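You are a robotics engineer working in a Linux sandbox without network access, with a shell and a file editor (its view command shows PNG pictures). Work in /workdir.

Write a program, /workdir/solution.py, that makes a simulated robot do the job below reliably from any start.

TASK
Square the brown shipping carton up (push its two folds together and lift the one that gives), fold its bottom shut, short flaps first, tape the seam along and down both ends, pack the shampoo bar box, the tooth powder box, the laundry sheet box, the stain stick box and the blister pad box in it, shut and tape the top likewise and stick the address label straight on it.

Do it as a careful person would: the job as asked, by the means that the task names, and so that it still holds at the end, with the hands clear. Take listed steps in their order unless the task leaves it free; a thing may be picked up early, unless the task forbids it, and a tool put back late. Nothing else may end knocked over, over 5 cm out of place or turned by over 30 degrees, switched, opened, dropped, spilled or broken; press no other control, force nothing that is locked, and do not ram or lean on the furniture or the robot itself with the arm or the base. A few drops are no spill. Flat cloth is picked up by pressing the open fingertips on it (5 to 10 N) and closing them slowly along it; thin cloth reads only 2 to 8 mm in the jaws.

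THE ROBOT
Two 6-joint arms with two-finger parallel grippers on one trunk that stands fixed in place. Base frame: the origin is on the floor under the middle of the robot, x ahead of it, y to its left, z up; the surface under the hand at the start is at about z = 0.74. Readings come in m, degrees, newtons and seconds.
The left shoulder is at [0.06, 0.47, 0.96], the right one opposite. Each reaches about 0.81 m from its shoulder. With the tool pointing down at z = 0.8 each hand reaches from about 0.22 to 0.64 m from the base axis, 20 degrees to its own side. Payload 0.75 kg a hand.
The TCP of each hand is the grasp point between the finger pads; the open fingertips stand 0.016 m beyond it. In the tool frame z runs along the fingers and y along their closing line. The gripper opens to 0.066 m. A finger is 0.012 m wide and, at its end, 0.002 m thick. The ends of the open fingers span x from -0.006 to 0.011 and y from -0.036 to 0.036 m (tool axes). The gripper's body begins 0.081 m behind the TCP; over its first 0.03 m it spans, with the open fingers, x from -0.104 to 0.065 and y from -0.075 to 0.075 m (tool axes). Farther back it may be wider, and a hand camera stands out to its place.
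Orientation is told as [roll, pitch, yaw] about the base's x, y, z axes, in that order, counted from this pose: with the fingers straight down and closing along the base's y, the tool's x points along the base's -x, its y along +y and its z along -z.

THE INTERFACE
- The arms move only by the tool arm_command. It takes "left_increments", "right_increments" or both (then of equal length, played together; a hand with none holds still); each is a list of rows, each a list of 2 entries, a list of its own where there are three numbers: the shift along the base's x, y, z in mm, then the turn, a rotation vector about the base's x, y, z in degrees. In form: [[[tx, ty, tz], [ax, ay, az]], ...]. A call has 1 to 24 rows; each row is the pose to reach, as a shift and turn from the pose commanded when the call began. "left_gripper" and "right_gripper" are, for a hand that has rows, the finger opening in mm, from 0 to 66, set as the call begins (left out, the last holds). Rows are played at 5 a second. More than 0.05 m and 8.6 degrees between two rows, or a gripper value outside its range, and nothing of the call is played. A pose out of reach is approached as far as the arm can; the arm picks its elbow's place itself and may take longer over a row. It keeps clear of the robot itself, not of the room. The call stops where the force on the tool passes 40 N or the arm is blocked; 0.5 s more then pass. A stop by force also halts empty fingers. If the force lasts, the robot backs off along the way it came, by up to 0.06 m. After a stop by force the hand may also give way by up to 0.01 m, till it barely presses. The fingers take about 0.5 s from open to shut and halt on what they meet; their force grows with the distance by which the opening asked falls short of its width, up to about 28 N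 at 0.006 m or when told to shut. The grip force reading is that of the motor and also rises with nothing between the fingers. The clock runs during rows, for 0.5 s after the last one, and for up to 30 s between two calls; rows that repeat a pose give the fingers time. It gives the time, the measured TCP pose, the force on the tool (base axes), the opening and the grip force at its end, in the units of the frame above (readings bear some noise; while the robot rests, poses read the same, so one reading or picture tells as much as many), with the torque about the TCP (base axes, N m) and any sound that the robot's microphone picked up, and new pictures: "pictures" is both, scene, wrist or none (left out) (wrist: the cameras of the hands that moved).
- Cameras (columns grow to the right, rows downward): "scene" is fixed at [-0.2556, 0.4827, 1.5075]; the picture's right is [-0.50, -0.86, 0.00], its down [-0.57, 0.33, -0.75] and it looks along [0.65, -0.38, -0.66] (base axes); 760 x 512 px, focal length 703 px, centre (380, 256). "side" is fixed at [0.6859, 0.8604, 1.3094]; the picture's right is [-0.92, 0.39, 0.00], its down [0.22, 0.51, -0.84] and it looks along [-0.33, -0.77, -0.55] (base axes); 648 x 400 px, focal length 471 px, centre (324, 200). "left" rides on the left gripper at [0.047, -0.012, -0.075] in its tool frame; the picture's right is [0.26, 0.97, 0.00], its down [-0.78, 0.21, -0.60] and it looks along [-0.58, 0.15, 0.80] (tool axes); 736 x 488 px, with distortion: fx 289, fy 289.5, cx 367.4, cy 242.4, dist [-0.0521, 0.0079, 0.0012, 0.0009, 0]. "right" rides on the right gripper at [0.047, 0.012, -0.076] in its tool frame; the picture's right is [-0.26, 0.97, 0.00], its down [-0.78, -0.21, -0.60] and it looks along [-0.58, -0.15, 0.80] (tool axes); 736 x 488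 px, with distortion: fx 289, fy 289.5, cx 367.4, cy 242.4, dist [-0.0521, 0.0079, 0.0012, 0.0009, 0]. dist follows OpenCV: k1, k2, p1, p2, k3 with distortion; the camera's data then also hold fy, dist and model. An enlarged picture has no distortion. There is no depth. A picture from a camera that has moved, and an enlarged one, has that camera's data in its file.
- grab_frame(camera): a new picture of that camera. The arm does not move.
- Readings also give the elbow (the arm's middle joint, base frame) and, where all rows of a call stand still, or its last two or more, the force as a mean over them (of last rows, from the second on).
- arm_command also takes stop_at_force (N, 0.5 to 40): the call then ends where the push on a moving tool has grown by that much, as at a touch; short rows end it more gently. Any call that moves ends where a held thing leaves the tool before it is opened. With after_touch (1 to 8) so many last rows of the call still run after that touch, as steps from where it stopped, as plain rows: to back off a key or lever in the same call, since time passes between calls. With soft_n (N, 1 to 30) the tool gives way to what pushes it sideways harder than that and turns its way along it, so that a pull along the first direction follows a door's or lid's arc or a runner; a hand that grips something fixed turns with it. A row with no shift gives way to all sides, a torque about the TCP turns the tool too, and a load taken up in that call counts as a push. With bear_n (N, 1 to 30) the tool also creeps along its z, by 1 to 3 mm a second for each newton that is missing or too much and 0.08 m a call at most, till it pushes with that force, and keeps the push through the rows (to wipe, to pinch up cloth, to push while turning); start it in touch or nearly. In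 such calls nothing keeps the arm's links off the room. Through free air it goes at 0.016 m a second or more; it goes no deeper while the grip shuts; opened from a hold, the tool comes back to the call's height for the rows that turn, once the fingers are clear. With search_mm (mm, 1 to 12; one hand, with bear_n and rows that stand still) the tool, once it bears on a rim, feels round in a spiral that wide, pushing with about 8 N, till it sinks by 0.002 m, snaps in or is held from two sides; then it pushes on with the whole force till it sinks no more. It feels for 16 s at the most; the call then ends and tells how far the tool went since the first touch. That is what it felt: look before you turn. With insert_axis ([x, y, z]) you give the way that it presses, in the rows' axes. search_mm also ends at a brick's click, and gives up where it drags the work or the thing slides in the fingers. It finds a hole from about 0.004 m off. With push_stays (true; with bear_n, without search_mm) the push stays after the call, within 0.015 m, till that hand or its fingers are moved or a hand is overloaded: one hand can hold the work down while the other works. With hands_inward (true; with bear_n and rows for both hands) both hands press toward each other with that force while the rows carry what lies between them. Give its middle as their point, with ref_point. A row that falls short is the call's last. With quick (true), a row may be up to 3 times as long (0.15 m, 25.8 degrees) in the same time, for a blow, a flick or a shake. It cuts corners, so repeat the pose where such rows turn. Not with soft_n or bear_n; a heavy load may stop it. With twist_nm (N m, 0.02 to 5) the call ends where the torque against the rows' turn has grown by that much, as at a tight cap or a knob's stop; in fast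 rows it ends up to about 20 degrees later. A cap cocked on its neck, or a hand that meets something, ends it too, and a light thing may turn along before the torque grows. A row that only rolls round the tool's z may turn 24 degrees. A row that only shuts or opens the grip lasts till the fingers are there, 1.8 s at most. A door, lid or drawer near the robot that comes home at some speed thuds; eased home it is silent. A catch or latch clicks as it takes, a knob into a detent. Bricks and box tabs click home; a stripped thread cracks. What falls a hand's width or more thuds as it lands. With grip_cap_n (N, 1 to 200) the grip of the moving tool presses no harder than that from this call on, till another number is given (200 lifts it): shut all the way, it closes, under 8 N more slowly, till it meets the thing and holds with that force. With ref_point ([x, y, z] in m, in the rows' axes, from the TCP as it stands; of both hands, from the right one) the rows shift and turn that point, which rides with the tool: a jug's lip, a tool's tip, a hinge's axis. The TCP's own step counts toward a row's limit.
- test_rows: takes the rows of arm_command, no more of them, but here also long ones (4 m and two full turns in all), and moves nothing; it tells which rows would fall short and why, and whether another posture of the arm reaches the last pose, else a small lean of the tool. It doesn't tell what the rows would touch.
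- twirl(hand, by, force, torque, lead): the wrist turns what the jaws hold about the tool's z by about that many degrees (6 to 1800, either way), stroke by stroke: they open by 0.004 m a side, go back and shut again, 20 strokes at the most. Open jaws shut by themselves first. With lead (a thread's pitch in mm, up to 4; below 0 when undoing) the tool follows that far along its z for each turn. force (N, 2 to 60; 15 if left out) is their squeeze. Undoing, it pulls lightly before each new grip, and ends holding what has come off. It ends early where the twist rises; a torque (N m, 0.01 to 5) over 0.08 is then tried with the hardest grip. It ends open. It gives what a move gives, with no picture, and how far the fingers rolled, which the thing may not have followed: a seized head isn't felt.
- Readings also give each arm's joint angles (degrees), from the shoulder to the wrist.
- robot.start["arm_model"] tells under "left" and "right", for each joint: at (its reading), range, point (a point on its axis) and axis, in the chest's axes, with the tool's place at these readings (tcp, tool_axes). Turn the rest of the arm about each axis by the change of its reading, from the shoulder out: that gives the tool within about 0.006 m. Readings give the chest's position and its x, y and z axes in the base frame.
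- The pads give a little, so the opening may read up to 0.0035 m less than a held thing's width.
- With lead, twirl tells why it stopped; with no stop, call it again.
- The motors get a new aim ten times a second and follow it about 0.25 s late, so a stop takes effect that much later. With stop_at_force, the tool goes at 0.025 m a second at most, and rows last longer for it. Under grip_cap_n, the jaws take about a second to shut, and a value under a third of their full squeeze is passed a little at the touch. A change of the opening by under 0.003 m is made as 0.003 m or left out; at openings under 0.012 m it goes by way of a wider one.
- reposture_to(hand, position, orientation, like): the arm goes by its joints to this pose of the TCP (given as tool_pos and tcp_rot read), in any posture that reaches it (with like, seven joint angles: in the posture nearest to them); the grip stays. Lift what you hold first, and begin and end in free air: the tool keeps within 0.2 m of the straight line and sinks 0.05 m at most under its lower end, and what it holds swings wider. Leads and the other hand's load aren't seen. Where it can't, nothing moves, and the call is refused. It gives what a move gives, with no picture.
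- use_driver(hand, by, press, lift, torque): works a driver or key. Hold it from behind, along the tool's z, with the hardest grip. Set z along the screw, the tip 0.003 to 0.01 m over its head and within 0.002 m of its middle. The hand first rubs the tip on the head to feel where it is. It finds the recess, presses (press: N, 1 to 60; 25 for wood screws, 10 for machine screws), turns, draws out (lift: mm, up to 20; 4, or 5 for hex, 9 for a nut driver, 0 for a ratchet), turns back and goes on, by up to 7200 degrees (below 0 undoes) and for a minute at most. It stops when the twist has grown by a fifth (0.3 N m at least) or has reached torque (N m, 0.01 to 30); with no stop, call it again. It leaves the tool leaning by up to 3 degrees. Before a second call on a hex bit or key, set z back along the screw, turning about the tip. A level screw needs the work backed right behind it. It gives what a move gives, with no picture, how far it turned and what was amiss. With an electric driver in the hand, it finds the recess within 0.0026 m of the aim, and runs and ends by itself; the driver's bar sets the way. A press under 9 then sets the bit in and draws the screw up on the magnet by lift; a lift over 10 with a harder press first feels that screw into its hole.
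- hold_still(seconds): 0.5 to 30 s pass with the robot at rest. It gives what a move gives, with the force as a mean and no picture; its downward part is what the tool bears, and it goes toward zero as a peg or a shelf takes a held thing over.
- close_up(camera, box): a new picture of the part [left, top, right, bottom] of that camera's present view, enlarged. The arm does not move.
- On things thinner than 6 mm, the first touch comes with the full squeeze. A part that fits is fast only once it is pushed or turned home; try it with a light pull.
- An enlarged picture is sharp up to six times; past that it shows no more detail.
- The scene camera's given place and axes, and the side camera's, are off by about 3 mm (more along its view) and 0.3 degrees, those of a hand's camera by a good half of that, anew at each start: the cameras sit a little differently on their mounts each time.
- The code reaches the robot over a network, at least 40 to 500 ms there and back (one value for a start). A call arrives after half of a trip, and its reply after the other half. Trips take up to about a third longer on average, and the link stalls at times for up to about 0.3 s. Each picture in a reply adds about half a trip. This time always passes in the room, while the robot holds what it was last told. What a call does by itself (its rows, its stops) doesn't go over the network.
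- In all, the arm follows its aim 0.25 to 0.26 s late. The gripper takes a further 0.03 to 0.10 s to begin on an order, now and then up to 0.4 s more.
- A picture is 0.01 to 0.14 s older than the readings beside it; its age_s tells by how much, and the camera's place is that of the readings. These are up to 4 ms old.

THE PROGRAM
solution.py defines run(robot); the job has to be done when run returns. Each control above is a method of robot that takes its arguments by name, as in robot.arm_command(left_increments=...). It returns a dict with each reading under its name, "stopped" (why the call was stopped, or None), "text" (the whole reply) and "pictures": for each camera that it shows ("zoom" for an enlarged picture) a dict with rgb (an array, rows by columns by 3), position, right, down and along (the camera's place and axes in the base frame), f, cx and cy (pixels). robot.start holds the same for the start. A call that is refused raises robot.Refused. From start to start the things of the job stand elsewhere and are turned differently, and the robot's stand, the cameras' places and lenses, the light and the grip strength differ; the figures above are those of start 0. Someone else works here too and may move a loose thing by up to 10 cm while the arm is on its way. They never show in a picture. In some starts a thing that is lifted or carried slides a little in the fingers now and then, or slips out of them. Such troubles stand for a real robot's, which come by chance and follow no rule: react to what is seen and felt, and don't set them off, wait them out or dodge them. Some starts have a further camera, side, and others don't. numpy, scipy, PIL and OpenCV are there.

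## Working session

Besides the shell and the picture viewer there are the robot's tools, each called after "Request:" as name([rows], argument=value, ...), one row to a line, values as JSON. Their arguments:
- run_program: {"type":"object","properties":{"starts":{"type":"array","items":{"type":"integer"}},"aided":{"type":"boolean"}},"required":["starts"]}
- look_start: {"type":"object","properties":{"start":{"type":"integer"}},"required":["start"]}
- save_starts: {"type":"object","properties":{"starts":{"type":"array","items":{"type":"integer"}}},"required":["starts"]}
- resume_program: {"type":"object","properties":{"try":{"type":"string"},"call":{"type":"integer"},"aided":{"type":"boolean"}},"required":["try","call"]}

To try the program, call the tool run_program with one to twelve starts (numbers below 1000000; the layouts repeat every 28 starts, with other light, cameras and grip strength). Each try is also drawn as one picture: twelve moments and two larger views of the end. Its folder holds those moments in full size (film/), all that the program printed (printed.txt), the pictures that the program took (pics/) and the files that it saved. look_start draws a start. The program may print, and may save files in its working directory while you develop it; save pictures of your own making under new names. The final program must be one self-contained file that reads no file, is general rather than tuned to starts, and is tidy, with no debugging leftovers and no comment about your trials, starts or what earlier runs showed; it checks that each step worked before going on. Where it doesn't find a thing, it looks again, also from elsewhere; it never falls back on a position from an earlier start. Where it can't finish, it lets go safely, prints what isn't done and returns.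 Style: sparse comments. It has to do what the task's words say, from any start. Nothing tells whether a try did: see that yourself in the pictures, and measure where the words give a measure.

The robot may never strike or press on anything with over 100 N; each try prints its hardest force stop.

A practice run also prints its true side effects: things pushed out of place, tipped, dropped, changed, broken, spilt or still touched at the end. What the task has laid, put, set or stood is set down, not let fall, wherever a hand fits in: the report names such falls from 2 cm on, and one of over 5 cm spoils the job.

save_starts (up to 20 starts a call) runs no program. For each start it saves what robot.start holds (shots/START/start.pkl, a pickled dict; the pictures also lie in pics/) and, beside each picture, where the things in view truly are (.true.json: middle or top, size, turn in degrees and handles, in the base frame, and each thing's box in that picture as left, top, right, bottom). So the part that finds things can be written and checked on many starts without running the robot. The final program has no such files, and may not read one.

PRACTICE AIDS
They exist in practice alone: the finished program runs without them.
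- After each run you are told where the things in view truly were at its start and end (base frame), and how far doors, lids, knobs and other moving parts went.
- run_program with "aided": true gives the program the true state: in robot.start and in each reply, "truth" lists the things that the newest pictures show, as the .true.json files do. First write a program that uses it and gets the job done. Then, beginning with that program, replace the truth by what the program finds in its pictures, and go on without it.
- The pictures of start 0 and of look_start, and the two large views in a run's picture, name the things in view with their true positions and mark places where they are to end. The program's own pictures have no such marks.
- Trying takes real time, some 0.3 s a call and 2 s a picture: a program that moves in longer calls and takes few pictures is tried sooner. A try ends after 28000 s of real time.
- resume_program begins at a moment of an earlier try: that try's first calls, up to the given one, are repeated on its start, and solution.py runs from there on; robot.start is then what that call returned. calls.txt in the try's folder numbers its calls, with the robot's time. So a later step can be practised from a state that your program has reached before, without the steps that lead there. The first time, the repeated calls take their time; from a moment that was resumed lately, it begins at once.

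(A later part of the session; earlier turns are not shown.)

```bash
cd /workdir; ls; ls src exp tools; wc -l src/*.py exp/dev.py; cat build.sh
```

```text
__pycache__
build.sh
exp
old
pics
runs
shots
solution.py
src
start0
tools
view
exp:
dev.py
e1.py
e10.py
e11.py
e12.py
e13.py
e14.py
e15.py
e16.py
e17.py
e18.py
e19.py
e2.py
e20.py
e21.py
e22.py
e23.py
e24.py
e3.py
e4.py
e5.py
e6.py
e7.py
e8.py
e8a.py
e9.py
geo.py
gun.py
state.py

src:
a_base.py
b_arm.py
c_cam.py
d_robot.py
e_fit.py
f_carton.py
g_calib.py
h_job.py
i_square.py
j_fold.py
k_tape.py

tools:
an1.py
an2.py
an3.py
an4.py
an5.py
an6.py
an7.py
ckpt.py
d_cal.py
d_close.py
d_fork.py
d_fork2.py
d_fork3.py
d_gun.py
d_gun2.py
d_stand.py
d_tape.py
d_tape2.py
d_twist.py
felt.py
last.sh
layouts.py
layouts2.py
layouts3.py
lg.sh
lib.py
mock.py
mont.py
pics.py
servo2.py
st.sh
stiff.py
t_cal.py
t_ik.py
tri.py
zm.sh
   89 src/a_base.py
  131 src/b_arm.py
   39 src/c_cam.py
  109 src/d_robot.py
   42 src/e_fit.py
   29 src/f_carton.py
   50 src/g_calib.py
   15 src/h_job.py
   85 src/i_square.py
   71 src/j_fold.py
   91 src/k_tape.py
  138 exp/dev.py
  889 total
#!/bin/bash
# usage: build.sh exp/file.py  (dev build)
cd /workdir; for f in src/*.py exp/dev.py "$@"; do cat $f; echo; echo; done > solution.py; python3 -m py_compile solution.py
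```

```bash
cd /workdir; cat src/a_base.py src/b_arm.py src/c_cam.py src/d_robot.py
```

```text
import numpy as np
import cv2
from scipy.optimize import least_squares, minimize
from scipy.spatial.transform import Rotation

X, Y, Z = np.eye(3)
TOOL0 = np.diag([-1.0, 1.0, -1.0])
HANDS = ("left", "right")


def vec(*a):
    return np.array(a, float)


def unit(v):
    v = np.asarray(v, float)
    return v / (np.linalg.norm(v) + 1e-12)


def norm(v):
    return float(np.linalg.norm(v))


def rot(axis, degrees):
    return from_rotvec(unit(axis) * degrees)


def rotvec(R):
    return Rotation.from_matrix(R).as_rotvec(degrees=True)


def from_rotvec(v):
    return cv2.Rodrigues(np.radians(np.array(v, float)))[0]


def wrap(a, period=360.0):
    return (a + period / 2) % period - period / 2


def heading(v):
    return float(np.degrees(np.arctan2(v[1], v[0])))


def toward(azimuth, dip=0.0):
    a, d = np.radians([azimuth, dip])
    return vec(np.cos(a) * np.cos(d), np.sin(a) * np.cos(d), -np.sin(d))


class Pose:
    def __init__(self, p, R=None):
        self.p = np.array(p, float)
        self.R = np.eye(3) if R is None else np.array(R, float)

    def __matmul__(self, o):
        if isinstance(o, Pose):
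            return Pose(self.p + self.R @ o.p, self.R @ o.R)
        return np.asarray(o, float) @ self.R.T + self.p

    def inv(self):
        return Pose(-self.R.T @ self.p, self.R.T)

    def moved(self, d):
        return Pose(self.p + d, self.R)

    def turned(self, axis, degrees, about=None):
        R = rot(axis, degrees)
        c = self.p if about is None else np.asarray(about, float)
        return Pose(c + R @ (self.p - c), R @ self.R)

    def blend(self, o, s):
        return Pose(self.p + s * (o.p - self.p), from_rotvec(s * rotvec(o.R @ self.R.T)) @ self.R)

    def gap(self, o):
        return norm(o.p - self.p), norm(rotvec(o.R @ self.R.T))


def aim(fingers, closing):
    """Tool axes with z along `fingers` and y as near to `closing` as can be."""
    z = unit(fingers)
    y = unit(np.asarray(closing, float) - z * np.dot(closing, z))
    return np.column_stack([np.cross(y, z), y, z])


def from_rpy(rpy):
    return Rotation.from_euler("xyz", rpy, degrees=True).as_matrix() @ TOOL0


def to_rpy(R):
    return Rotation.from_matrix(R @ TOOL0).as_euler("xyz", degrees=True)
class Chain:
    """One arm's kinematics, taken from the robot's own description."""

    def __init__(self, model, chest):
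        keep = [0, 1, 3, 4, 5, 6]
        self.at = np.array(model["at"])[keep]
        self.range = np.array(model["range"])[keep]
        self.point = np.array(model["point"])[keep] + chest
        self.axis = np.array([unit(a) for a in np.array(model["axis"])[keep]])
        self.tool = Pose(np.array(model["tcp"]) + chest, Rotation.from_matrix(np.array(model["tool_axes"]).T).as_matrix())
        self.shoulder, elbow, wrist = self.point[1], self.point[2], self.point[4]
        self.upper, self.fore, self.hand = norm(elbow - self.shoulder), norm(wrist - elbow), norm(self.tool.p - wrist)
        self.side = self.axis[0][2]
        self.crank = np.degrees(np.arccos((elbow - self.shoulder)[2] / self.upper))
        self.crank *= np.sign(np.dot(elbow - self.shoulder, toward(self.side * self.at[0])))
        self.crank -= self.at[1]

    def solve(self, pose, near=None):
        """Joint angles for a tool pose and their margin to the limits (degrees; below 0: out of reach)."""
        w = pose.p - self.hand * pose.R[:, 2] - self.shoulder
        azimuth, d = heading(w), norm(w)
        c = (d * d - self.upper ** 2 - self.fore ** 2) / (2 * self.upper * self.fore)
        bend = np.degrees(np.arccos(np.clip(c, -1, 1)))
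        lean = np.degrees(np.arctan2(np.hypot(w[0], w[1]), w[2]))
        lean -= np.degrees(np.arctan2(self.fore * np.sin(np.radians(bend)), self.upper + self.fore * np.cos(np.radians(bend))))
        local = (rot(Z, azimuth) @ rot(Y, lean + bend)).T @ pose.R
        b = np.degrees(np.arccos(np.clip(local[2, 2], -1, 1)))
        a = heading(local[:, 2])
        best = None
        for roll, pitch in ((a, b), (wrap(a + 180), -b)):
            spin = heading(((rot(Z, roll) @ rot(Y, pitch)).T @ local)[:, 0])
            q = vec(self.side * azimuth, lean - self.crank, bend + self.crank, self.side * roll, pitch, self.side * spin)
            if near is not None:
                q[[3, 5]] = near[[3, 5]] + wrap(q[[3, 5]] - near[[3, 5]])
            cost = -pitch if near is None else np.abs(q - near)[3:].sum()
            if best is None or cost < best[0]:
                best = cost, q
        q = best[1]
        margin = min((q - self.range[:, 0]).min(), (self.range[:, 1] - q).min(), (self.upper + self.fore - d) * 1000)
        return q, margin

    def links(self, q):
        """A point and the axis of each joint, and the tool pose."""
        p, R, points, axes = vec(0, 0, 0), np.eye(3), [], []
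        for k in range(6):
            points.append(p + R @ self.point[k])
            axes.append(R @ self.axis[k])
            R = R @ rot(self.axis[k], q[k] - self.at[k])
            p = points[k] - R @ self.point[k]
        return np.array(points), np.array(axes), Pose(p, R) @ self.tool

    def forward(self, q):
        return self.links(q)[2]

    def jacobian(self, q):
        points, axes, tool = self.links(q)
        return np.vstack([np.cross(axes, tool.p - points).T, axes.T])

    def torques(self, q, loads=()):
        """Joint torques of the arm's own weight and of loads (force, place in the tool frame)."""
        points, axes, tool = self.links(q)
        forces = [(1, -7.8 * Z, (points[1] + points[2]) / 2), (2, -8.8 * Z, (points[2] + points[4]) / 2), (5, -7.8 * Z, tool @ vec(0, 0, -0.1))]
        forces += [(5, f, tool @ p) for f, p in loads]
        return sum((np.cross(p - points, f) * axes).sum(1) * (np.arange(6) <= last) for last, f, p in forces)


class Arm:
    """Turns true tool poses into commands that make up for sag, joint friction and encoder offsets."""

    FRICTION = vec(0.15, 0.22, 0.33, 0.22, 0.18, 0.14)
    LOADED_FRICTION = vec(0, 0.08, 0.02, 0, 0, 0)
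    SAG = vec(0.85, 0.15, 0.14, 0.62, 0.35, 1.0)
    FLEX = vec(0, 0.03, 0.1, 0.5, 0.1, 0)

    def __init__(self, name, start):
        self.name = name
        self.chain = Chain(start["arm_model"][name], np.array(start["chest position"], float))
        self.offset, self.drift, self.bias, self.way = np.zeros((4, 6))
        self.lens = Pose(vec(0, 0, 0))
        self.load, self.push, self.point = [], vec(0, 0, 0), vec(0, 0, 0.016)
        self.read(start)
        self.resume()

    def read(self, reply):
        self.told = Pose(reply[self.name + "_tool_pos"], from_rpy(reply[self.name + "_tcp_rot"]))
        self.q = self.chain.solve(self.told, np.delete(reply[self.name + "_joint angles"], 2))[0]
        self.width, self.force = reply[self.name + "_gripper_width"], np.array(reply[self.name + "_ft_force"], float)

    def strain(self, q):
        return self.chain.torques(q, self.load + [(-self.push, self.point)])

    def true_joints(self, q):
        return q + self.offset + self.FLEX * self.strain(q)

    @property
    def pose(self):
        return self.chain.forward(self.true_joints(self.q))

    def let_be(self):
        """Take the place where the tool stands as its goal."""
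        self.goal, self.aim = self.pose, self.q.copy()

    def resume(self):
        """Start anew from the command that holds the arm where it is."""
        self.let_be()
        self.sent = self.chain.forward(self.q - self.SAG * self.strain(self.q) - self.drift)

    def command(self, pose):
        q = self.chain.solve(pose, self.aim + self.offset)[0] - self.offset
        weight = self.strain(q)
        q -= self.FLEX * weight
        step = q - self.aim
        self.way = np.clip(self.way + step / 0.04, -1, 1)
        self.bias *= np.exp(-np.abs(step).max() / 40)
        self.goal, self.aim = pose, q
        band = self.FRICTION + self.LOADED_FRICTION * np.abs(weight)
        return self.chain.forward(q - self.SAG * weight + band * self.way - self.drift - self.bias)

    def learn(self):
        """Put what the free arm is off by down to the model."""
        off = np.clip(self.q - self.aim, -1, 1)
        self.drift, self.bias = np.clip(self.drift + 0.35 * off, -1, 1), np.clip(self.bias + 0.65 * off, -1, 1)
        self.aim = self.q.copy()

    @property
    def tip(self):
        return self.pose @ self.point

    @property
    def lag(self):
        return self.goal.p - self.pose.p
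class View:
    """A picture with its camera."""

    def __init__(self, picture):
        self.rgb = np.asarray(picture["rgb"])
        self.pose = Pose(picture["position"], np.column_stack([picture[k] for k in ("right", "down", "along")]))
        self.pose.R = Rotation.from_matrix(self.pose.R).as_matrix()
        self.f = vec(picture["f"], picture.get("fy", picture["f"]))
        self.c = vec(picture["cx"], picture["cy"])
        self.dist = np.array(picture.get("dist", np.zeros(5)), float)
        self.size = vec(self.rgb.shape[1], self.rgb.shape[0])
        self.arm = None

    def project(self, points, pose=None):
        pose = pose or self.pose
        p = (np.asarray(points, float) - pose.p) @ pose.R
        depth = np.maximum(p[..., 2], 1e-3)
        x, y = np.clip(p[..., 0] / depth, -2.2, 2.2), np.clip(p[..., 1] / depth, -2.2, 2.2)
        k1, k2, p1, p2, k3 = self.dist
        r = x * x + y * y
        g = 1 + r * (k1 + r * (k2 + r * k3))
        u = x * g + 2 * p1 * x * y + p2 * (r + 2 * x * x)
        v = y * g + 2 * p2 * x * y + p1 * (r + 2 * y * y)
        return np.stack([u, v], -1) * self.f + self.c

    def rays(self, pixels):
        K = np.array([[self.f[0], 0, self.c[0]], [0, self.f[1], self.c[1]], [0, 0, 1]])
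        n = cv2.undistortPoints(np.array(pixels, float).reshape(-1, 1, 2), K, self.dist)[:, 0]
        return np.column_stack([n, np.ones(len(n))]) @ self.pose.R.T

    def on_level(self, pixels, z):
        d = self.rays(pixels)
        return self.pose.p + d * ((z - self.pose.p[2]) / d[:, 2])[:, None]

    def sample(self, image, pixels, outside=0):
        px = np.asarray(pixels, np.float32)
        flat = px.reshape(-1, px.shape[-2], 2)
        got = cv2.remap(image, flat[..., 0], flat[..., 1], cv2.INTER_LINEAR, borderMode=cv2.BORDER_CONSTANT, borderValue=outside)
        return got.reshape(px.shape[:-1] + image.shape[2:])
class Trouble(Exception):
    """A step did not work."""


class Machine:
    """Both arms and the cameras."""

    def __init__(self, robot):
        self.robot = robot
        self.left, self.right = (Arm(name, robot.start) for name in HANDS)
        self.arms = {"left": self.left, "right": self.right}
        self.fixed = {name: View(p) for name, p in robot.start["pictures"].items() if name in ("scene", "side")}
        self.stopped = None

    def take(self, reply):
        for arm in self.arms.values():
            arm.read(reply)
        self.stopped = reply.get("stopped") or ("out of reach" if "out of reach" in reply["text"] else None)
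        return reply

    def move(self, left=None, right=None, speed=0.15, turn=37.0, grip=None, push=None, rest=0, ease=True, **options):
        """Take the hands along their poses, leg by leg in step (m/s, degrees/s). By hand: grip in mm, push in N at the end."""
        grip = dict(grip or {})
        push = {name: (self.arms[name].push, np.zeros(3) + force) for name, force in (push or {}).items()}
        paths = {name: [] for name in [*grip, *push]}
        paths.update({name: [p] if isinstance(p, Pose) else list(p) for name, p in zip(HANDS, (left, right)) if p is not None})
        legs = max(1, *map(len, paths.values()))
        for name, path in paths.items():
            path.insert(0, self.arms[name].goal)
            path += [path[-1]] * (legs + 1 - len(path))
        gaps = np.array([[path[k].gap(path[k + 1]) for k in range(legs)] for path in paths.values()])
        marks = np.r_[0, np.cumsum((gaps / (0.2 * vec(speed, turn))).max((0, 2)) + 1e-6)]
        marks *= max([1] + [norm(b - a) / 3 / marks[-1] for a, b in push.values()])
        tail = min(0.25 * marks[-1], 0.3) if ease and marks[-1] > 0.5 else 0
        times = np.linspace(0, marks[-1] - tail, int(np.ceil(marks[-1] - tail - 1e-3)) + 1)[1:].tolist()
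        times += [marks[-1]] * (rest + (tail > 0 or not times))
        places = np.interp(times, marks, np.arange(legs + 1))
        arms = [self.arms[name] for name in paths]
        rows = [[arm.sent for arm in arms]]
        for s in places:
            k = min(int(s), legs - 1)
            for name, (old, new) in push.items():
                self.arms[name].push = old + (new - old) * np.interp(s, np.arange(legs + 1), marks) / marks[-1]
            last, row = rows[-1], [arm.command(paths[arm.name][k].blend(paths[arm.name][k + 1], s - k)) for arm in arms]
            parts = int(max((a.gap(b) / vec(0.048, 8.4)).max() for a, b in zip(last, row))) + 1
            rows += [[a.blend(b, (n + 1) / parts) for a, b in zip(last, row)] for n in range(parts)]
        for first in range(1, len(rows), 24):
            call = dict(options)
            for arm, poses in zip(arms, zip(*rows[first:first + 24])):
                call[arm.name + "_increments"] = [[(1000 * (p.p - arm.sent.p)).tolist(), rotvec(p.R @ arm.sent.R.T).tolist()] for p in poses]
                arm.sent = poses[-1]
                if arm.name in grip:
                    call[arm.name + "_gripper"] = float(grip.pop(arm.name))
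            self.take(self.robot.arm_command(**call))
            if self.stopped:
                for arm in arms:
                    arm.push = vec(0, 0, 0)
                    arm.resume()
                return False
        return True

    def settle(self, *arms, within=0.0008, tries=2):
        """Bring free hands exactly to their goals."""
        for _ in range(tries):
            off = [arm for arm in arms if norm(arm.lag) > within]
            if not off:
                break
            for arm in off:
                arm.learn()
            self.move(**{arm.name: arm.goal for arm in off})

    def feel(self, *arms, way=-Z, first=0.006, reach=0.02, step=0.003):
        """Step the hands on until each is held up. Gives how far each got, or None where it met nothing."""
        start = {arm: (arm.goal, arm.tip) for arm in arms}
        got = dict.fromkeys(arms)
        for far in np.arange(first, reach + step / 2, step):
            free = [arm for arm in arms if got[arm] is None]
            if free:
                whole = self.move(**{arm.name: start[arm][0].moved(far * way) for arm in free}, speed=0.025)
                for arm in free:
                    gone = (arm.tip - start[arm][1]) @ way
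                    if far - gone > 0.0025 or not whole:
                        got[arm] = gone
        return [got[arm] for arm in arms]

    def swing(self, left=None, right=None, **options):
        """Go through free air by the joints. A goal is a pose or joint angles."""
        paths = {}
        for name, goal in zip(HANDS, (left, right)):
            if goal is not None:
                arm = self.arms[name]
                here = arm.chain.solve(arm.goal, arm.aim + arm.offset)[0]
                there = arm.chain.solve(goal)[0] if isinstance(goal, Pose) else goal
                paths[name] = [arm.chain.forward(here + s * (there - here)) for s in np.linspace(0, 1, 25)[1:]]
        return self.move(**paths, **{"speed": 0.2, **options})

    def reposture(self, arm, pose, joints=None):
        q = (arm.chain.solve(pose)[0] if joints is None else joints) - arm.offset
        q -= (arm.SAG + arm.FLEX) * arm.strain(q)
        sent = arm.chain.forward(q)
        self.take(self.robot.reposture_to(hand=arm.name, position=sent.p.tolist(), orientation=to_rpy(sent.R).tolist(), like=np.insert(q, 2, 0).tolist()))
        arm.sent = sent
        arm.let_be()

    def hand_view(self, arm):
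        view = View(self.robot.grab_frame(camera=arm.name)["pictures"][arm.name])
        view.arm, view.q, view.mount = arm, arm.q.copy(), arm.told.inv() @ view.pose
        view.pose = arm.pose @ view.mount @ arm.lens
        return view
```

```bash
cd /workdir; cat src/e_fit.py src/f_carton.py src/g_calib.py src/h_job.py src/i_square.py src/j_fold.py
```

```text
def refine(residuals, x, spread, scale, rounds=3):
    """Robust Gauss-Newton fit of x, held near 0 by its spread."""
    x = np.array(x, float)
    for _ in range(rounds):
        r = residuals(x)
        J = np.column_stack([(residuals(x + 0.01 * d) - r) / 0.01 for d in np.eye(len(x))])
        step = np.zeros(len(x))
        for _ in range(5):
            w = 1 / (1 + ((r + J @ step) / scale) ** 2) / scale ** 2
            H = J.T @ (J * w[:, None]) + np.diag(spread ** -2.0)
            step = -np.linalg.solve(H, J.T @ (w * r) + x / spread ** 2)
        x += step
    return x, np.sqrt(np.diag(np.linalg.inv(H)))


def tones(view):
    """Per pixel: log of red over blue, of red over green, and of the brightness."""
    if not hasattr(view, "tones"):
        f = np.log(cv2.GaussianBlur(view.rgb.astype(np.float32), (0, 0), 0.6) + 6)
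        view.tones = np.dstack([f[..., 0] - f[..., 2], f[..., 0] - f[..., 1], f.mean(2)])
    return view.tones


def find_edges(view, camera, points, along, outward, reach, face):
    """Look across each model edge for where the colour `face` ends. Gives which were found, the pixels and normals."""
    px = view.project(points, camera)
    t = view.project(points + 1e-3 * along, camera) - px
    t /= np.linalg.norm(t, axis=1)[:, None] + 1e-9
    n = np.column_stack([t[:, 1], -t[:, 0]])
    n *= np.sign(((view.project(points + 1e-3 * outward, camera) - px) * n).sum(1))[:, None]
    s = np.arange(-reach - 3, reach + 3.1, 0.5)
    line = px[:, None] + s[None, :, None] * n[:, None]
    profile = np.mean([view.sample(tones(view), line + k * t[:, None]) for k in (-1, 0, 1)], 0)
    f = np.dstack([profile[..., 0], np.exp(profile[..., 2] - face[2])])
    inside = (np.abs(profile[:, :-6] - face) < (0.15, 0.07, 0.5)).all(2)
    step = np.linalg.norm(f[:, 6:] - f[:, :-6], axis=2) * inside * np.exp(-0.5 * (s[3:-3] / reach) ** 2)
    k, rows = step.argmax(1), np.arange(len(px))
    fine = np.linalg.norm(f[:, 4:-2] - f[:, 2:-4], axis=2)
    w = np.maximum(fine - 0.3 * fine[rows, k][:, None], 0) * (np.abs(np.arange(step.shape[1]) - k[:, None]) <= 3)
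    found = px + ((w * s[3:-3]).sum(1) / (w.sum(1) + 1e-9))[:, None] * n
    good = (step[rows, k] > 0.2) & (view.sample(tones(view), (found + 7 * n)[None])[0, :, 2] > face[2] - 0.9)
    return np.nonzero(good)[0], found[good], n[good]
TABLE = 0.74
LONG, SHORT, CARD = 0.24, 0.17, 0.0035
HALF_LONG, HALF_SHORT, FLAP = 0.051, 0.047, 0.086
HALF = 0.1366
FRONT, RIGHT, BACK, LEFT = range(4)


def sincos(degrees):
    return np.sin(np.radians(degrees)), np.cos(np.radians(degrees))


class Carton:
    """The opened carton. Its x runs along the long walls, its z toward the flaps being worked on."""

    def __init__(self, pose, corner=90.0):
        self.pose, self.corner, self.yaw = pose, corner, heading(pose.R[:, 0])

    def hinge(self, k, end=1):
        """A flap's crease: x along it, y out of the carton, z along the unfolded flap."""
        sin, cos = sincos(self.corner)
        side = 1 if k in (RIGHT, BACK) else -1
        if k in (FRONT, BACK):
            p, out = side * SHORT / 2 * vec(cos, sin, 0) + end * HALF_LONG * Z, side * Y
        else:
            p, out = side * LONG / 2 * X + end * HALF_SHORT * Z, side * vec(sin, -cos, 0)
        return self.pose @ Pose(p, aim(end * Z, out))

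    def flap(self, k, angle, end=1):
        return self.hinge(k, end) @ Pose(vec(0, 0, 0), rot(X, angle))
def flat_outline(slots):
    """Points on the rim of the flat carton's upper face, with the rim's direction and its outward side."""
    left, slot, right, gap = -LONG / 2, SHORT - LONG / 2, SHORT + LONG / 2, 0.0025
    at = lambda u, w: vec(u, w, 0.0068 + 0.0059 * min((u - left) / SHORT, 1))
    sides = [(at(left, -0.045), at(left, 0.045), -X, 5), (at(right, -0.045), at(right, 0.045), X, 5)]
    for s in (1, -1):
        near, short, long = s * 0.055, s * 0.1338, s * 0.1366
        sides += [(at(left + gap, short), at(slot - gap, short), s * Y, 8), (at(slot + gap, long), at(right - gap, long), s * Y, 14),
                  (at(left + gap, near), at(left + gap, short), -X, 5), (at(right - gap, near), at(right - gap, long), X, 5)]
        if slots:
            sides += [(at(slot - gap, near), at(slot - gap, short), X, 4), (at(slot + gap, near), at(slot + gap, long), -X, 4)]
    rows = [(p, unit(b - a), out) for a, b, out, n in sides for p in np.linspace(a, b, n + 2)[1:-1]]
    return [np.array(column) for column in zip(*rows)]


def calibrate(views, flat):
    """Fit the joints' zero errors, the hand cameras' mounts and the flat carton's pose to pictures of the carton."""
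    arms = sorted({v.arm for v in views if v.arm}, key=lambda arm: arm.name)
    spread = np.r_[8, 8, 1.5, [1.2, 0.7, 0.5, 3.5, 1.2, 3.5, 1.2, 1.2, 1.2, 0.2, 0.2, 0.2] * len(arms), [2, 2, 3, 0.2, 0.2, 0.2] * sum(not v.arm for v in views)]
    shift = lambda y: Pose(y[:3] / 1000, from_rotvec(y[3:6]))
    carton = lambda x: flat @ Pose(vec(x[0], x[1], 0) / 1000, rot(Z, x[2]))
    bent = [v.q + v.arm.FLEX * v.arm.chain.torques(v.q) if v.arm else None for v in views]

    def cameras(x):
        rest = iter(x[3 + 12 * len(arms):].reshape(-1, 6))
        for v, q in zip(views, bent):
            if v.arm:
                y = x[3 + 12 * arms.index(v.arm):]
                yield v.arm.chain.forward(q + y[:6]) @ v.mount @ shift(y[6:12])
            else:
                yield v.pose @ shift(next(rest))

    x = np.zeros(len(spread))
    for reach in (45, 30, 18, 10, 5, 3):
        points, along, outward = flat_outline(reach <= 5)
        place, seen = carton(x), []
        for v, camera in zip(views, cameras(x)):
            inner = v.sample(tones(v), v.project(place @ (0.6 * points + 0.4 * points.mean(0)), camera)[None])[0]
            face = np.median(inner[inner[:, 2] > np.percentile(inner[:, 2], 85) - 0.5], 0)
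            seen.append(find_edges(v, camera, place @ points, along @ place.R.T, outward @ place.R.T, reach, face))

        def residuals(x):
            rim = carton(x) @ points
            return np.concatenate([((v.project(rim[k], camera) - px) * n).sum(1) for v, camera, (k, px, n) in zip(views, cameras(x), seen)])

        x, doubt = refine(residuals, x, spread, max(reach / 4, 0.8), 2)
    for k, arm in enumerate(arms):
        arm.offset, arm.lens = x[3 + 12 * k:][:6], shift(x[3 + 12 * k + 6:])
        arm.let_be()
    return carton(x), np.mean(np.abs(residuals(x)) < 1.5), doubt
class Job(Machine):
    def calibrate(self, flat):
        """Look at the flat carton from several postures to learn where the hands truly are."""
        views, middle = list(self.fixed.values()), flat @ vec(SHORT / 2, 0, 0)
        for x, y, z, roll in ((0.33, 0.14, 0.96, -30), (0.27, 0.32, 0.94, -100), (0.47, 0.28, 0.94, -95), (0.52, 0.38, 0.94, 105)):
            poses = []
            for side in (1, -1):
                p = vec(x, side * y, z)
                d = unit(middle - p)
                poses.append(Pose(p, rot(d, side * roll) @ aim(d, np.cross(Z, d)) @ rot(Y, 17)))
            self.swing(*poses, rest=1)
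            for arm in self.arms.values():
                arm.learn()
                views.append(self.hand_view(arm))
        return calibrate(views, flat)
def hand(azimuth, dip, roll=0.0):
    """Tool axes for fingers pointing that way. Roll 0: jaws level, camera mount up; 180: mount down."""
    z = toward(azimuth, dip)
    return rot(z, roll) @ aim(z, toward(azimuth + 90))


def tip_at(p, R, x=0.0025, y=0.0):
    return Pose(p - R @ vec(x, y, 0.016), R)


class Squaring(Job):
    def square(self, flat, over=135):
        left, right = self.left, self.right
        e, yaw, jaws = flat.R[:, 0], heading(flat.R[:, 0]), 0.022
        left.point, right.point = vec(0.0075, 0, 0.016), vec(0.0025, -jaws / 2, 0.016)
        stop = lambda p, dip=66: tip_at(p, hand(yaw, dip, 180), 0.0075)
        hook = lambda p, dip=76: tip_at(p, hand(yaw + 180, dip, 90), 0.0025, -jaws / 2)
        arc = lambda angle: SHORT * (sincos(angle)[1] * e + sincos(angle)[0] * Z)
        heel, toe = flat @ vec(-LONG / 2, 0, 0.0041), flat @ vec(LONG / 2 + SHORT, 0, 0.002)
        self.swing(stop(heel - 0.012 * e + 0.09 * Z), hook(toe + 0.006 * e + 0.09 * Z), grip={"left": 60, "right": 1000 * jaws})
        self.move(stop(heel - 0.012 * e + 0.012 * Z), hook(toe + 0.006 * e + 0.018 * Z), speed=0.1)
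        self.settle(left, right, within=0.002, tries=1)
        self.feel(left, right, first=0.012, reach=0.03)
        heel[2], toe[2] = left.tip[2], right.tip[2] + 0.0066
        log('touch', r1([heel[2] - TABLE - 0.0041, toe[2] - TABLE - 0.0086], 1000))
        for rise, force in ((0, 13), (-0.001, 16), (0.001, 16)):
            self.move(stop(heel - 0.012 * e + 0.0015 * Z), hook(toe + 0.006 * e + rise * Z), speed=0.04)
            self.settle(right, within=0.0007, tries=1)
            self.move(stop(heel + 0.0005 * Z), hook(toe + rise * Z), speed=0.02)
            self.move(push={"left": 7 * e - 2 * Z, "right": -7 * e})
            log('heights', r1([left.tip[2] - heel[2] + 0.0041, right.tip[2] - toe[2] + 0.0086], 1000))
            span = (right.tip - left.tip) @ e
            self.move(right=hook(toe + arc(10) - arc(2)), speed=0.04, push={"left": force * e - 2 * Z, "right": -force * e})
            self.move(right=hook(toe + arc(21) - arc(2)), speed=0.05, push={"left": 8 * e - 2 * Z, "right": -8 * e})
            shrunk = span - (right.tip - left.tip) @ e
            log('shrunk', r1(shrunk, 1000))
            if 0.007 < shrunk < 0.02 or self.mock:
                break
            self.move(right=hook(toe + 0.002 * Z), speed=0.06, push={"left": 2 * e, "right": -2 * e})
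            self.move(push={"left": 0, "right": 0})
        else:
            raise Trouble("the carton did not open")
        shift = ((left.tip - heel) @ e) * e
        heel, pivot = heel + shift + 0.0007 * Z, toe + shift - arc(2)
        slid = lambda angle: min(0.13, (arc(21) - arc(angle)) @ e) * e
        for angles, force in ((np.linspace(21, 45, 5), 4), (np.linspace(45, 84, 7), 3)):
            line = unit(pivot + arc(angles[-1]) - heel)
            self.move([stop(heel + slid(t), np.interp(t, [50, 84], [66, 58])) for t in angles[1:]],
                      [hook(pivot + slid(t) + arc(t), np.interp(t, [21, 84], [76, 70])) for t in angles[1:]],
                      speed=0.07, push={"left": force * e, "right": -force * line})
        angle = np.degrees(np.arccos((SHORT + (right.tip - left.tip) @ e - span) / SHORT))
        log('angle', r1(angle))
        self.move(push={"right": -2 * e})
        self.feel(right, first=0.003, reach=0.015)
        depth = -right.lag[2]
        pivot = right.tip - arc(angle) - 0.006 * Z
        self.move([left.goal], [hook(pivot + arc(angle), 70)], speed=0.03)
        away = left.goal.moved(-0.02 * e + 0.003 * Z)
        self.move(away, speed=0.04, push={"left": 0})
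        self.move(away.moved(-0.22 * away.R[:, 2]))
        for t0, t1 in ((angle, 100), (100, 115), (115, over)):
            self.move(right=[hook(pivot + arc(t), 70) for t in np.linspace(t0, t1, 5)[1:]], speed=0.06)
        self.move(right=[hook(pivot + arc(t) * (1 + (over - t) / 500), 70) for t in np.linspace(over, 95, 7)[1:]], speed=0.06, push={"right": 0})
        self.move(right=right.goal.moved(0.03 * Z + 0.03 * e))

    def stand(self, tube, place):
        """Pinch the lying tube by its upper flap, hang it up and set it on its top flaps."""
        arm = self.right
        arm.point = vec(0, 0, 0)
        grasp = Pose(vec(0, CARD / 2, FLAP - 0.016), rot(Y, 30) @ aim(-Z, -Y))
        held = lambda carton, bend: carton.flap(BACK, -bend) @ grasp
        start, end = held(tube, 18), held(place, 0)
        back = 0.05 * tube.pose.R[:, 2]
        self.move(right=arm.goal.moved(0.07 * Z))
        self.swing(right=start.moved(back + 0.11 * Z), grip={"right": 55})
        self.move(right=[start.moved(back - 0.016 * Z), start.moved(-0.016 * Z)], speed=0.12)
        self.move(right=start, grip={"right": 0}, speed=0.03, rest=3)
        leg = place.flap(FRONT, 0, -1) @ vec(0, 0, FLAP)
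        tilted = lambda angle, bend: held(place, bend).turned(place.pose.R[:, 0], angle, leg)
        hung = tilted(22, 16).moved(0.015 * Z)
        path = [start.blend(hung, s).moved(0.05 * np.sin(np.pi * s) ** 0.5 * Z) for s in np.linspace(0.02, 1, 12)]
        self.move(right=[start.moved(0.02 * Z)] + path, speed=0.12, turn=25)
        self.move(right=[tilted(22, 16), tilted(11, 8), end.moved(-0.001 * Z)], speed=0.06)
        self.move(grip={"right": 40}, rest=2)
        self.move(right=arm.goal.moved(0.05 * Z - 0.03 * Y))
def on_short_flaps(carton, angle, out=0.0, up=0.0):
    """Each hand's lower pad against a short flap."""
    return [tip_at(carton.flap(k, angle) @ vec(0, CARD + out, 0.062) + up * Z, hand(heading(-carton.hinge(k).R[:, 1]), 62, 90), y=-0.016)
            for k in (LEFT, RIGHT)]


def across_corners(carton, roll, jaws, up=(0, 0), along=0.085):
    """Each hand's jaws round one end of a long flap, the lower finger lying on the short flap."""
    return [carton.hinge(k) @ tip_at(vec(-along, -0.05, h - 0.004), hand(0, 30, roll + flip), y=side * jaws / 2)
            for k, flip, side, h in zip((BACK, FRONT), (180, 0), (1, -1), np.zeros(2) + up)]


def on_long_flaps(carton, back, front, out=0.0, up=0.0):
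    return [tip_at(carton.flap(k, angle) @ vec(-0.012, CARD + out + 0.005 * sincos(angle)[1], 0.066) + up * Z, hand(carton.yaw + turn, 47, 180))
            for k, angle, turn in ((BACK, back, -8), (FRONT, front, 168))]


def astride_seam(carton, along, up=0.0):
    return tip_at(carton.pose @ vec(along, 0, HALF_LONG + CARD + up), hand(carton.yaw, 47, 180), -0.0025)


class Folding(Squaring):
    def both(self, poses, **options):
        for _ in range(3):
            if self.move(*zip(*poses), **options) or "left the tool" not in self.stopped:
                break
            poses = poses[-1:]
        return not self.stopped

    def fold_short(self, tube):
        for arm in self.arms.values():
            arm.point = vec(0.0025, 0, 0.016)
        at = lambda angle, **where: on_short_flaps(Carton(tube.pose, np.interp(angle, [15, 60], [tube.corner, 88])), angle, **where)
        self.swing(*at(0, out=0.016, up=0.06), grip={"left": 32, "right": 32})
        self.move(*at(0, out=0.016), speed=0.08)
        self.both([at(angle) for angle in (0, 15, 30, 45, 60)], speed=0.04, tag='short 60')
        self.both([at(angle) for angle in (80, 100, 112)], speed=0.06, rest=3, tag='short 115')
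        self.both([at(90), at(60), at(60, up=0.09)], speed=0.1, tag='off')

    def break_long(self, carton):
        """Hold the short flaps down and bend the long flaps in over their edges."""
        at = lambda *key: across_corners(carton, *key)
        both = lambda value: dict.fromkeys(HANDS, value)
        self.left.point, self.right.point = vec(0.0025, 0.033, 0.016), vec(0.0025, -0.033, 0.016)
        self.swing(*at(10, 0.066, 0.1), grip=both(66))
        self.settle(self.left, self.right, within=0.002, tries=1)
        self.both([at(10, 0.066, 0.04), at(10, 0.066, 0.01)], speed=0.08, tag='down')
        self.move(*at(22, 0.066, -0.004), push=both(-14 * Z), speed=0.03, tag='press')
        up = vec(*[arm.tip[2] for arm in self.arms.values()]) - carton.pose.p[2] - HALF_SHORT
        log('up', r1(up, 1000))
        self.both([at(roll, 0.066, up) for roll in (22, 35, 50)], turn=25, tag='roll 50')
        self.both([at(roll, 0.066, up) for roll in (60, 72)], turn=25, tag='roll 72')
        self.both([at(roll, 0.066, up) for roll in (84, 96)], turn=25, tag='roll 96')
        for jaws in (56, 46):
            self.move(*at(96, jaws / 1000, up), grip=both(jaws), rest=4, tag='jaws')
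        self.move(*at(80, 0.066, up + 0.004), grip=both(66), push=both(0), tag='back')
        self.both([at(70, 0.066, up + 0.008, 0.1), at(70, 0.066, up + 0.02, 0.14), at(70, 0.066, 0.06, 0.175)], speed=0.08, tag='out')

    def shut_long(self, carton):
        """Push the long flaps down. The left hand stays on the seam."""
        at = lambda *angles, **where: on_long_flaps(carton, *angles, **where)
        self.left.point = self.right.point = vec(0.0025, 0, 0.016)
        self.swing(*at(32, 32, out=0.018, up=0.05), grip={"left": 0, "right": 0})
        self.move(*at(32, 32, out=0.018), speed=0.1)
        self.both([at(*key) for key in ((32, 32), (45, 45))], speed=0.05, tag='long 32')
        self.both([at(*key) for key in ((60, 60),)], speed=0.05, tag='long 60')
        self.both([at(angle, angle) for angle in (78, 93)], speed=0.05, tag='long 93')
        self.left.point = vec(-0.0025, 0, 0.016)
        self.move([astride_seam(carton, *key) for key in ((-0.04, 0.006), (-0.08, 0.006), (-0.08, 0))], grip={"left": 50}, speed=0.05, tag='astride')
        self.move(push={"left": -16 * Z})
        self.move(right=self.right.goal.moved(0.08 * Z + 0.04 * carton.pose.R[:, 0]), tag='hold')
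```

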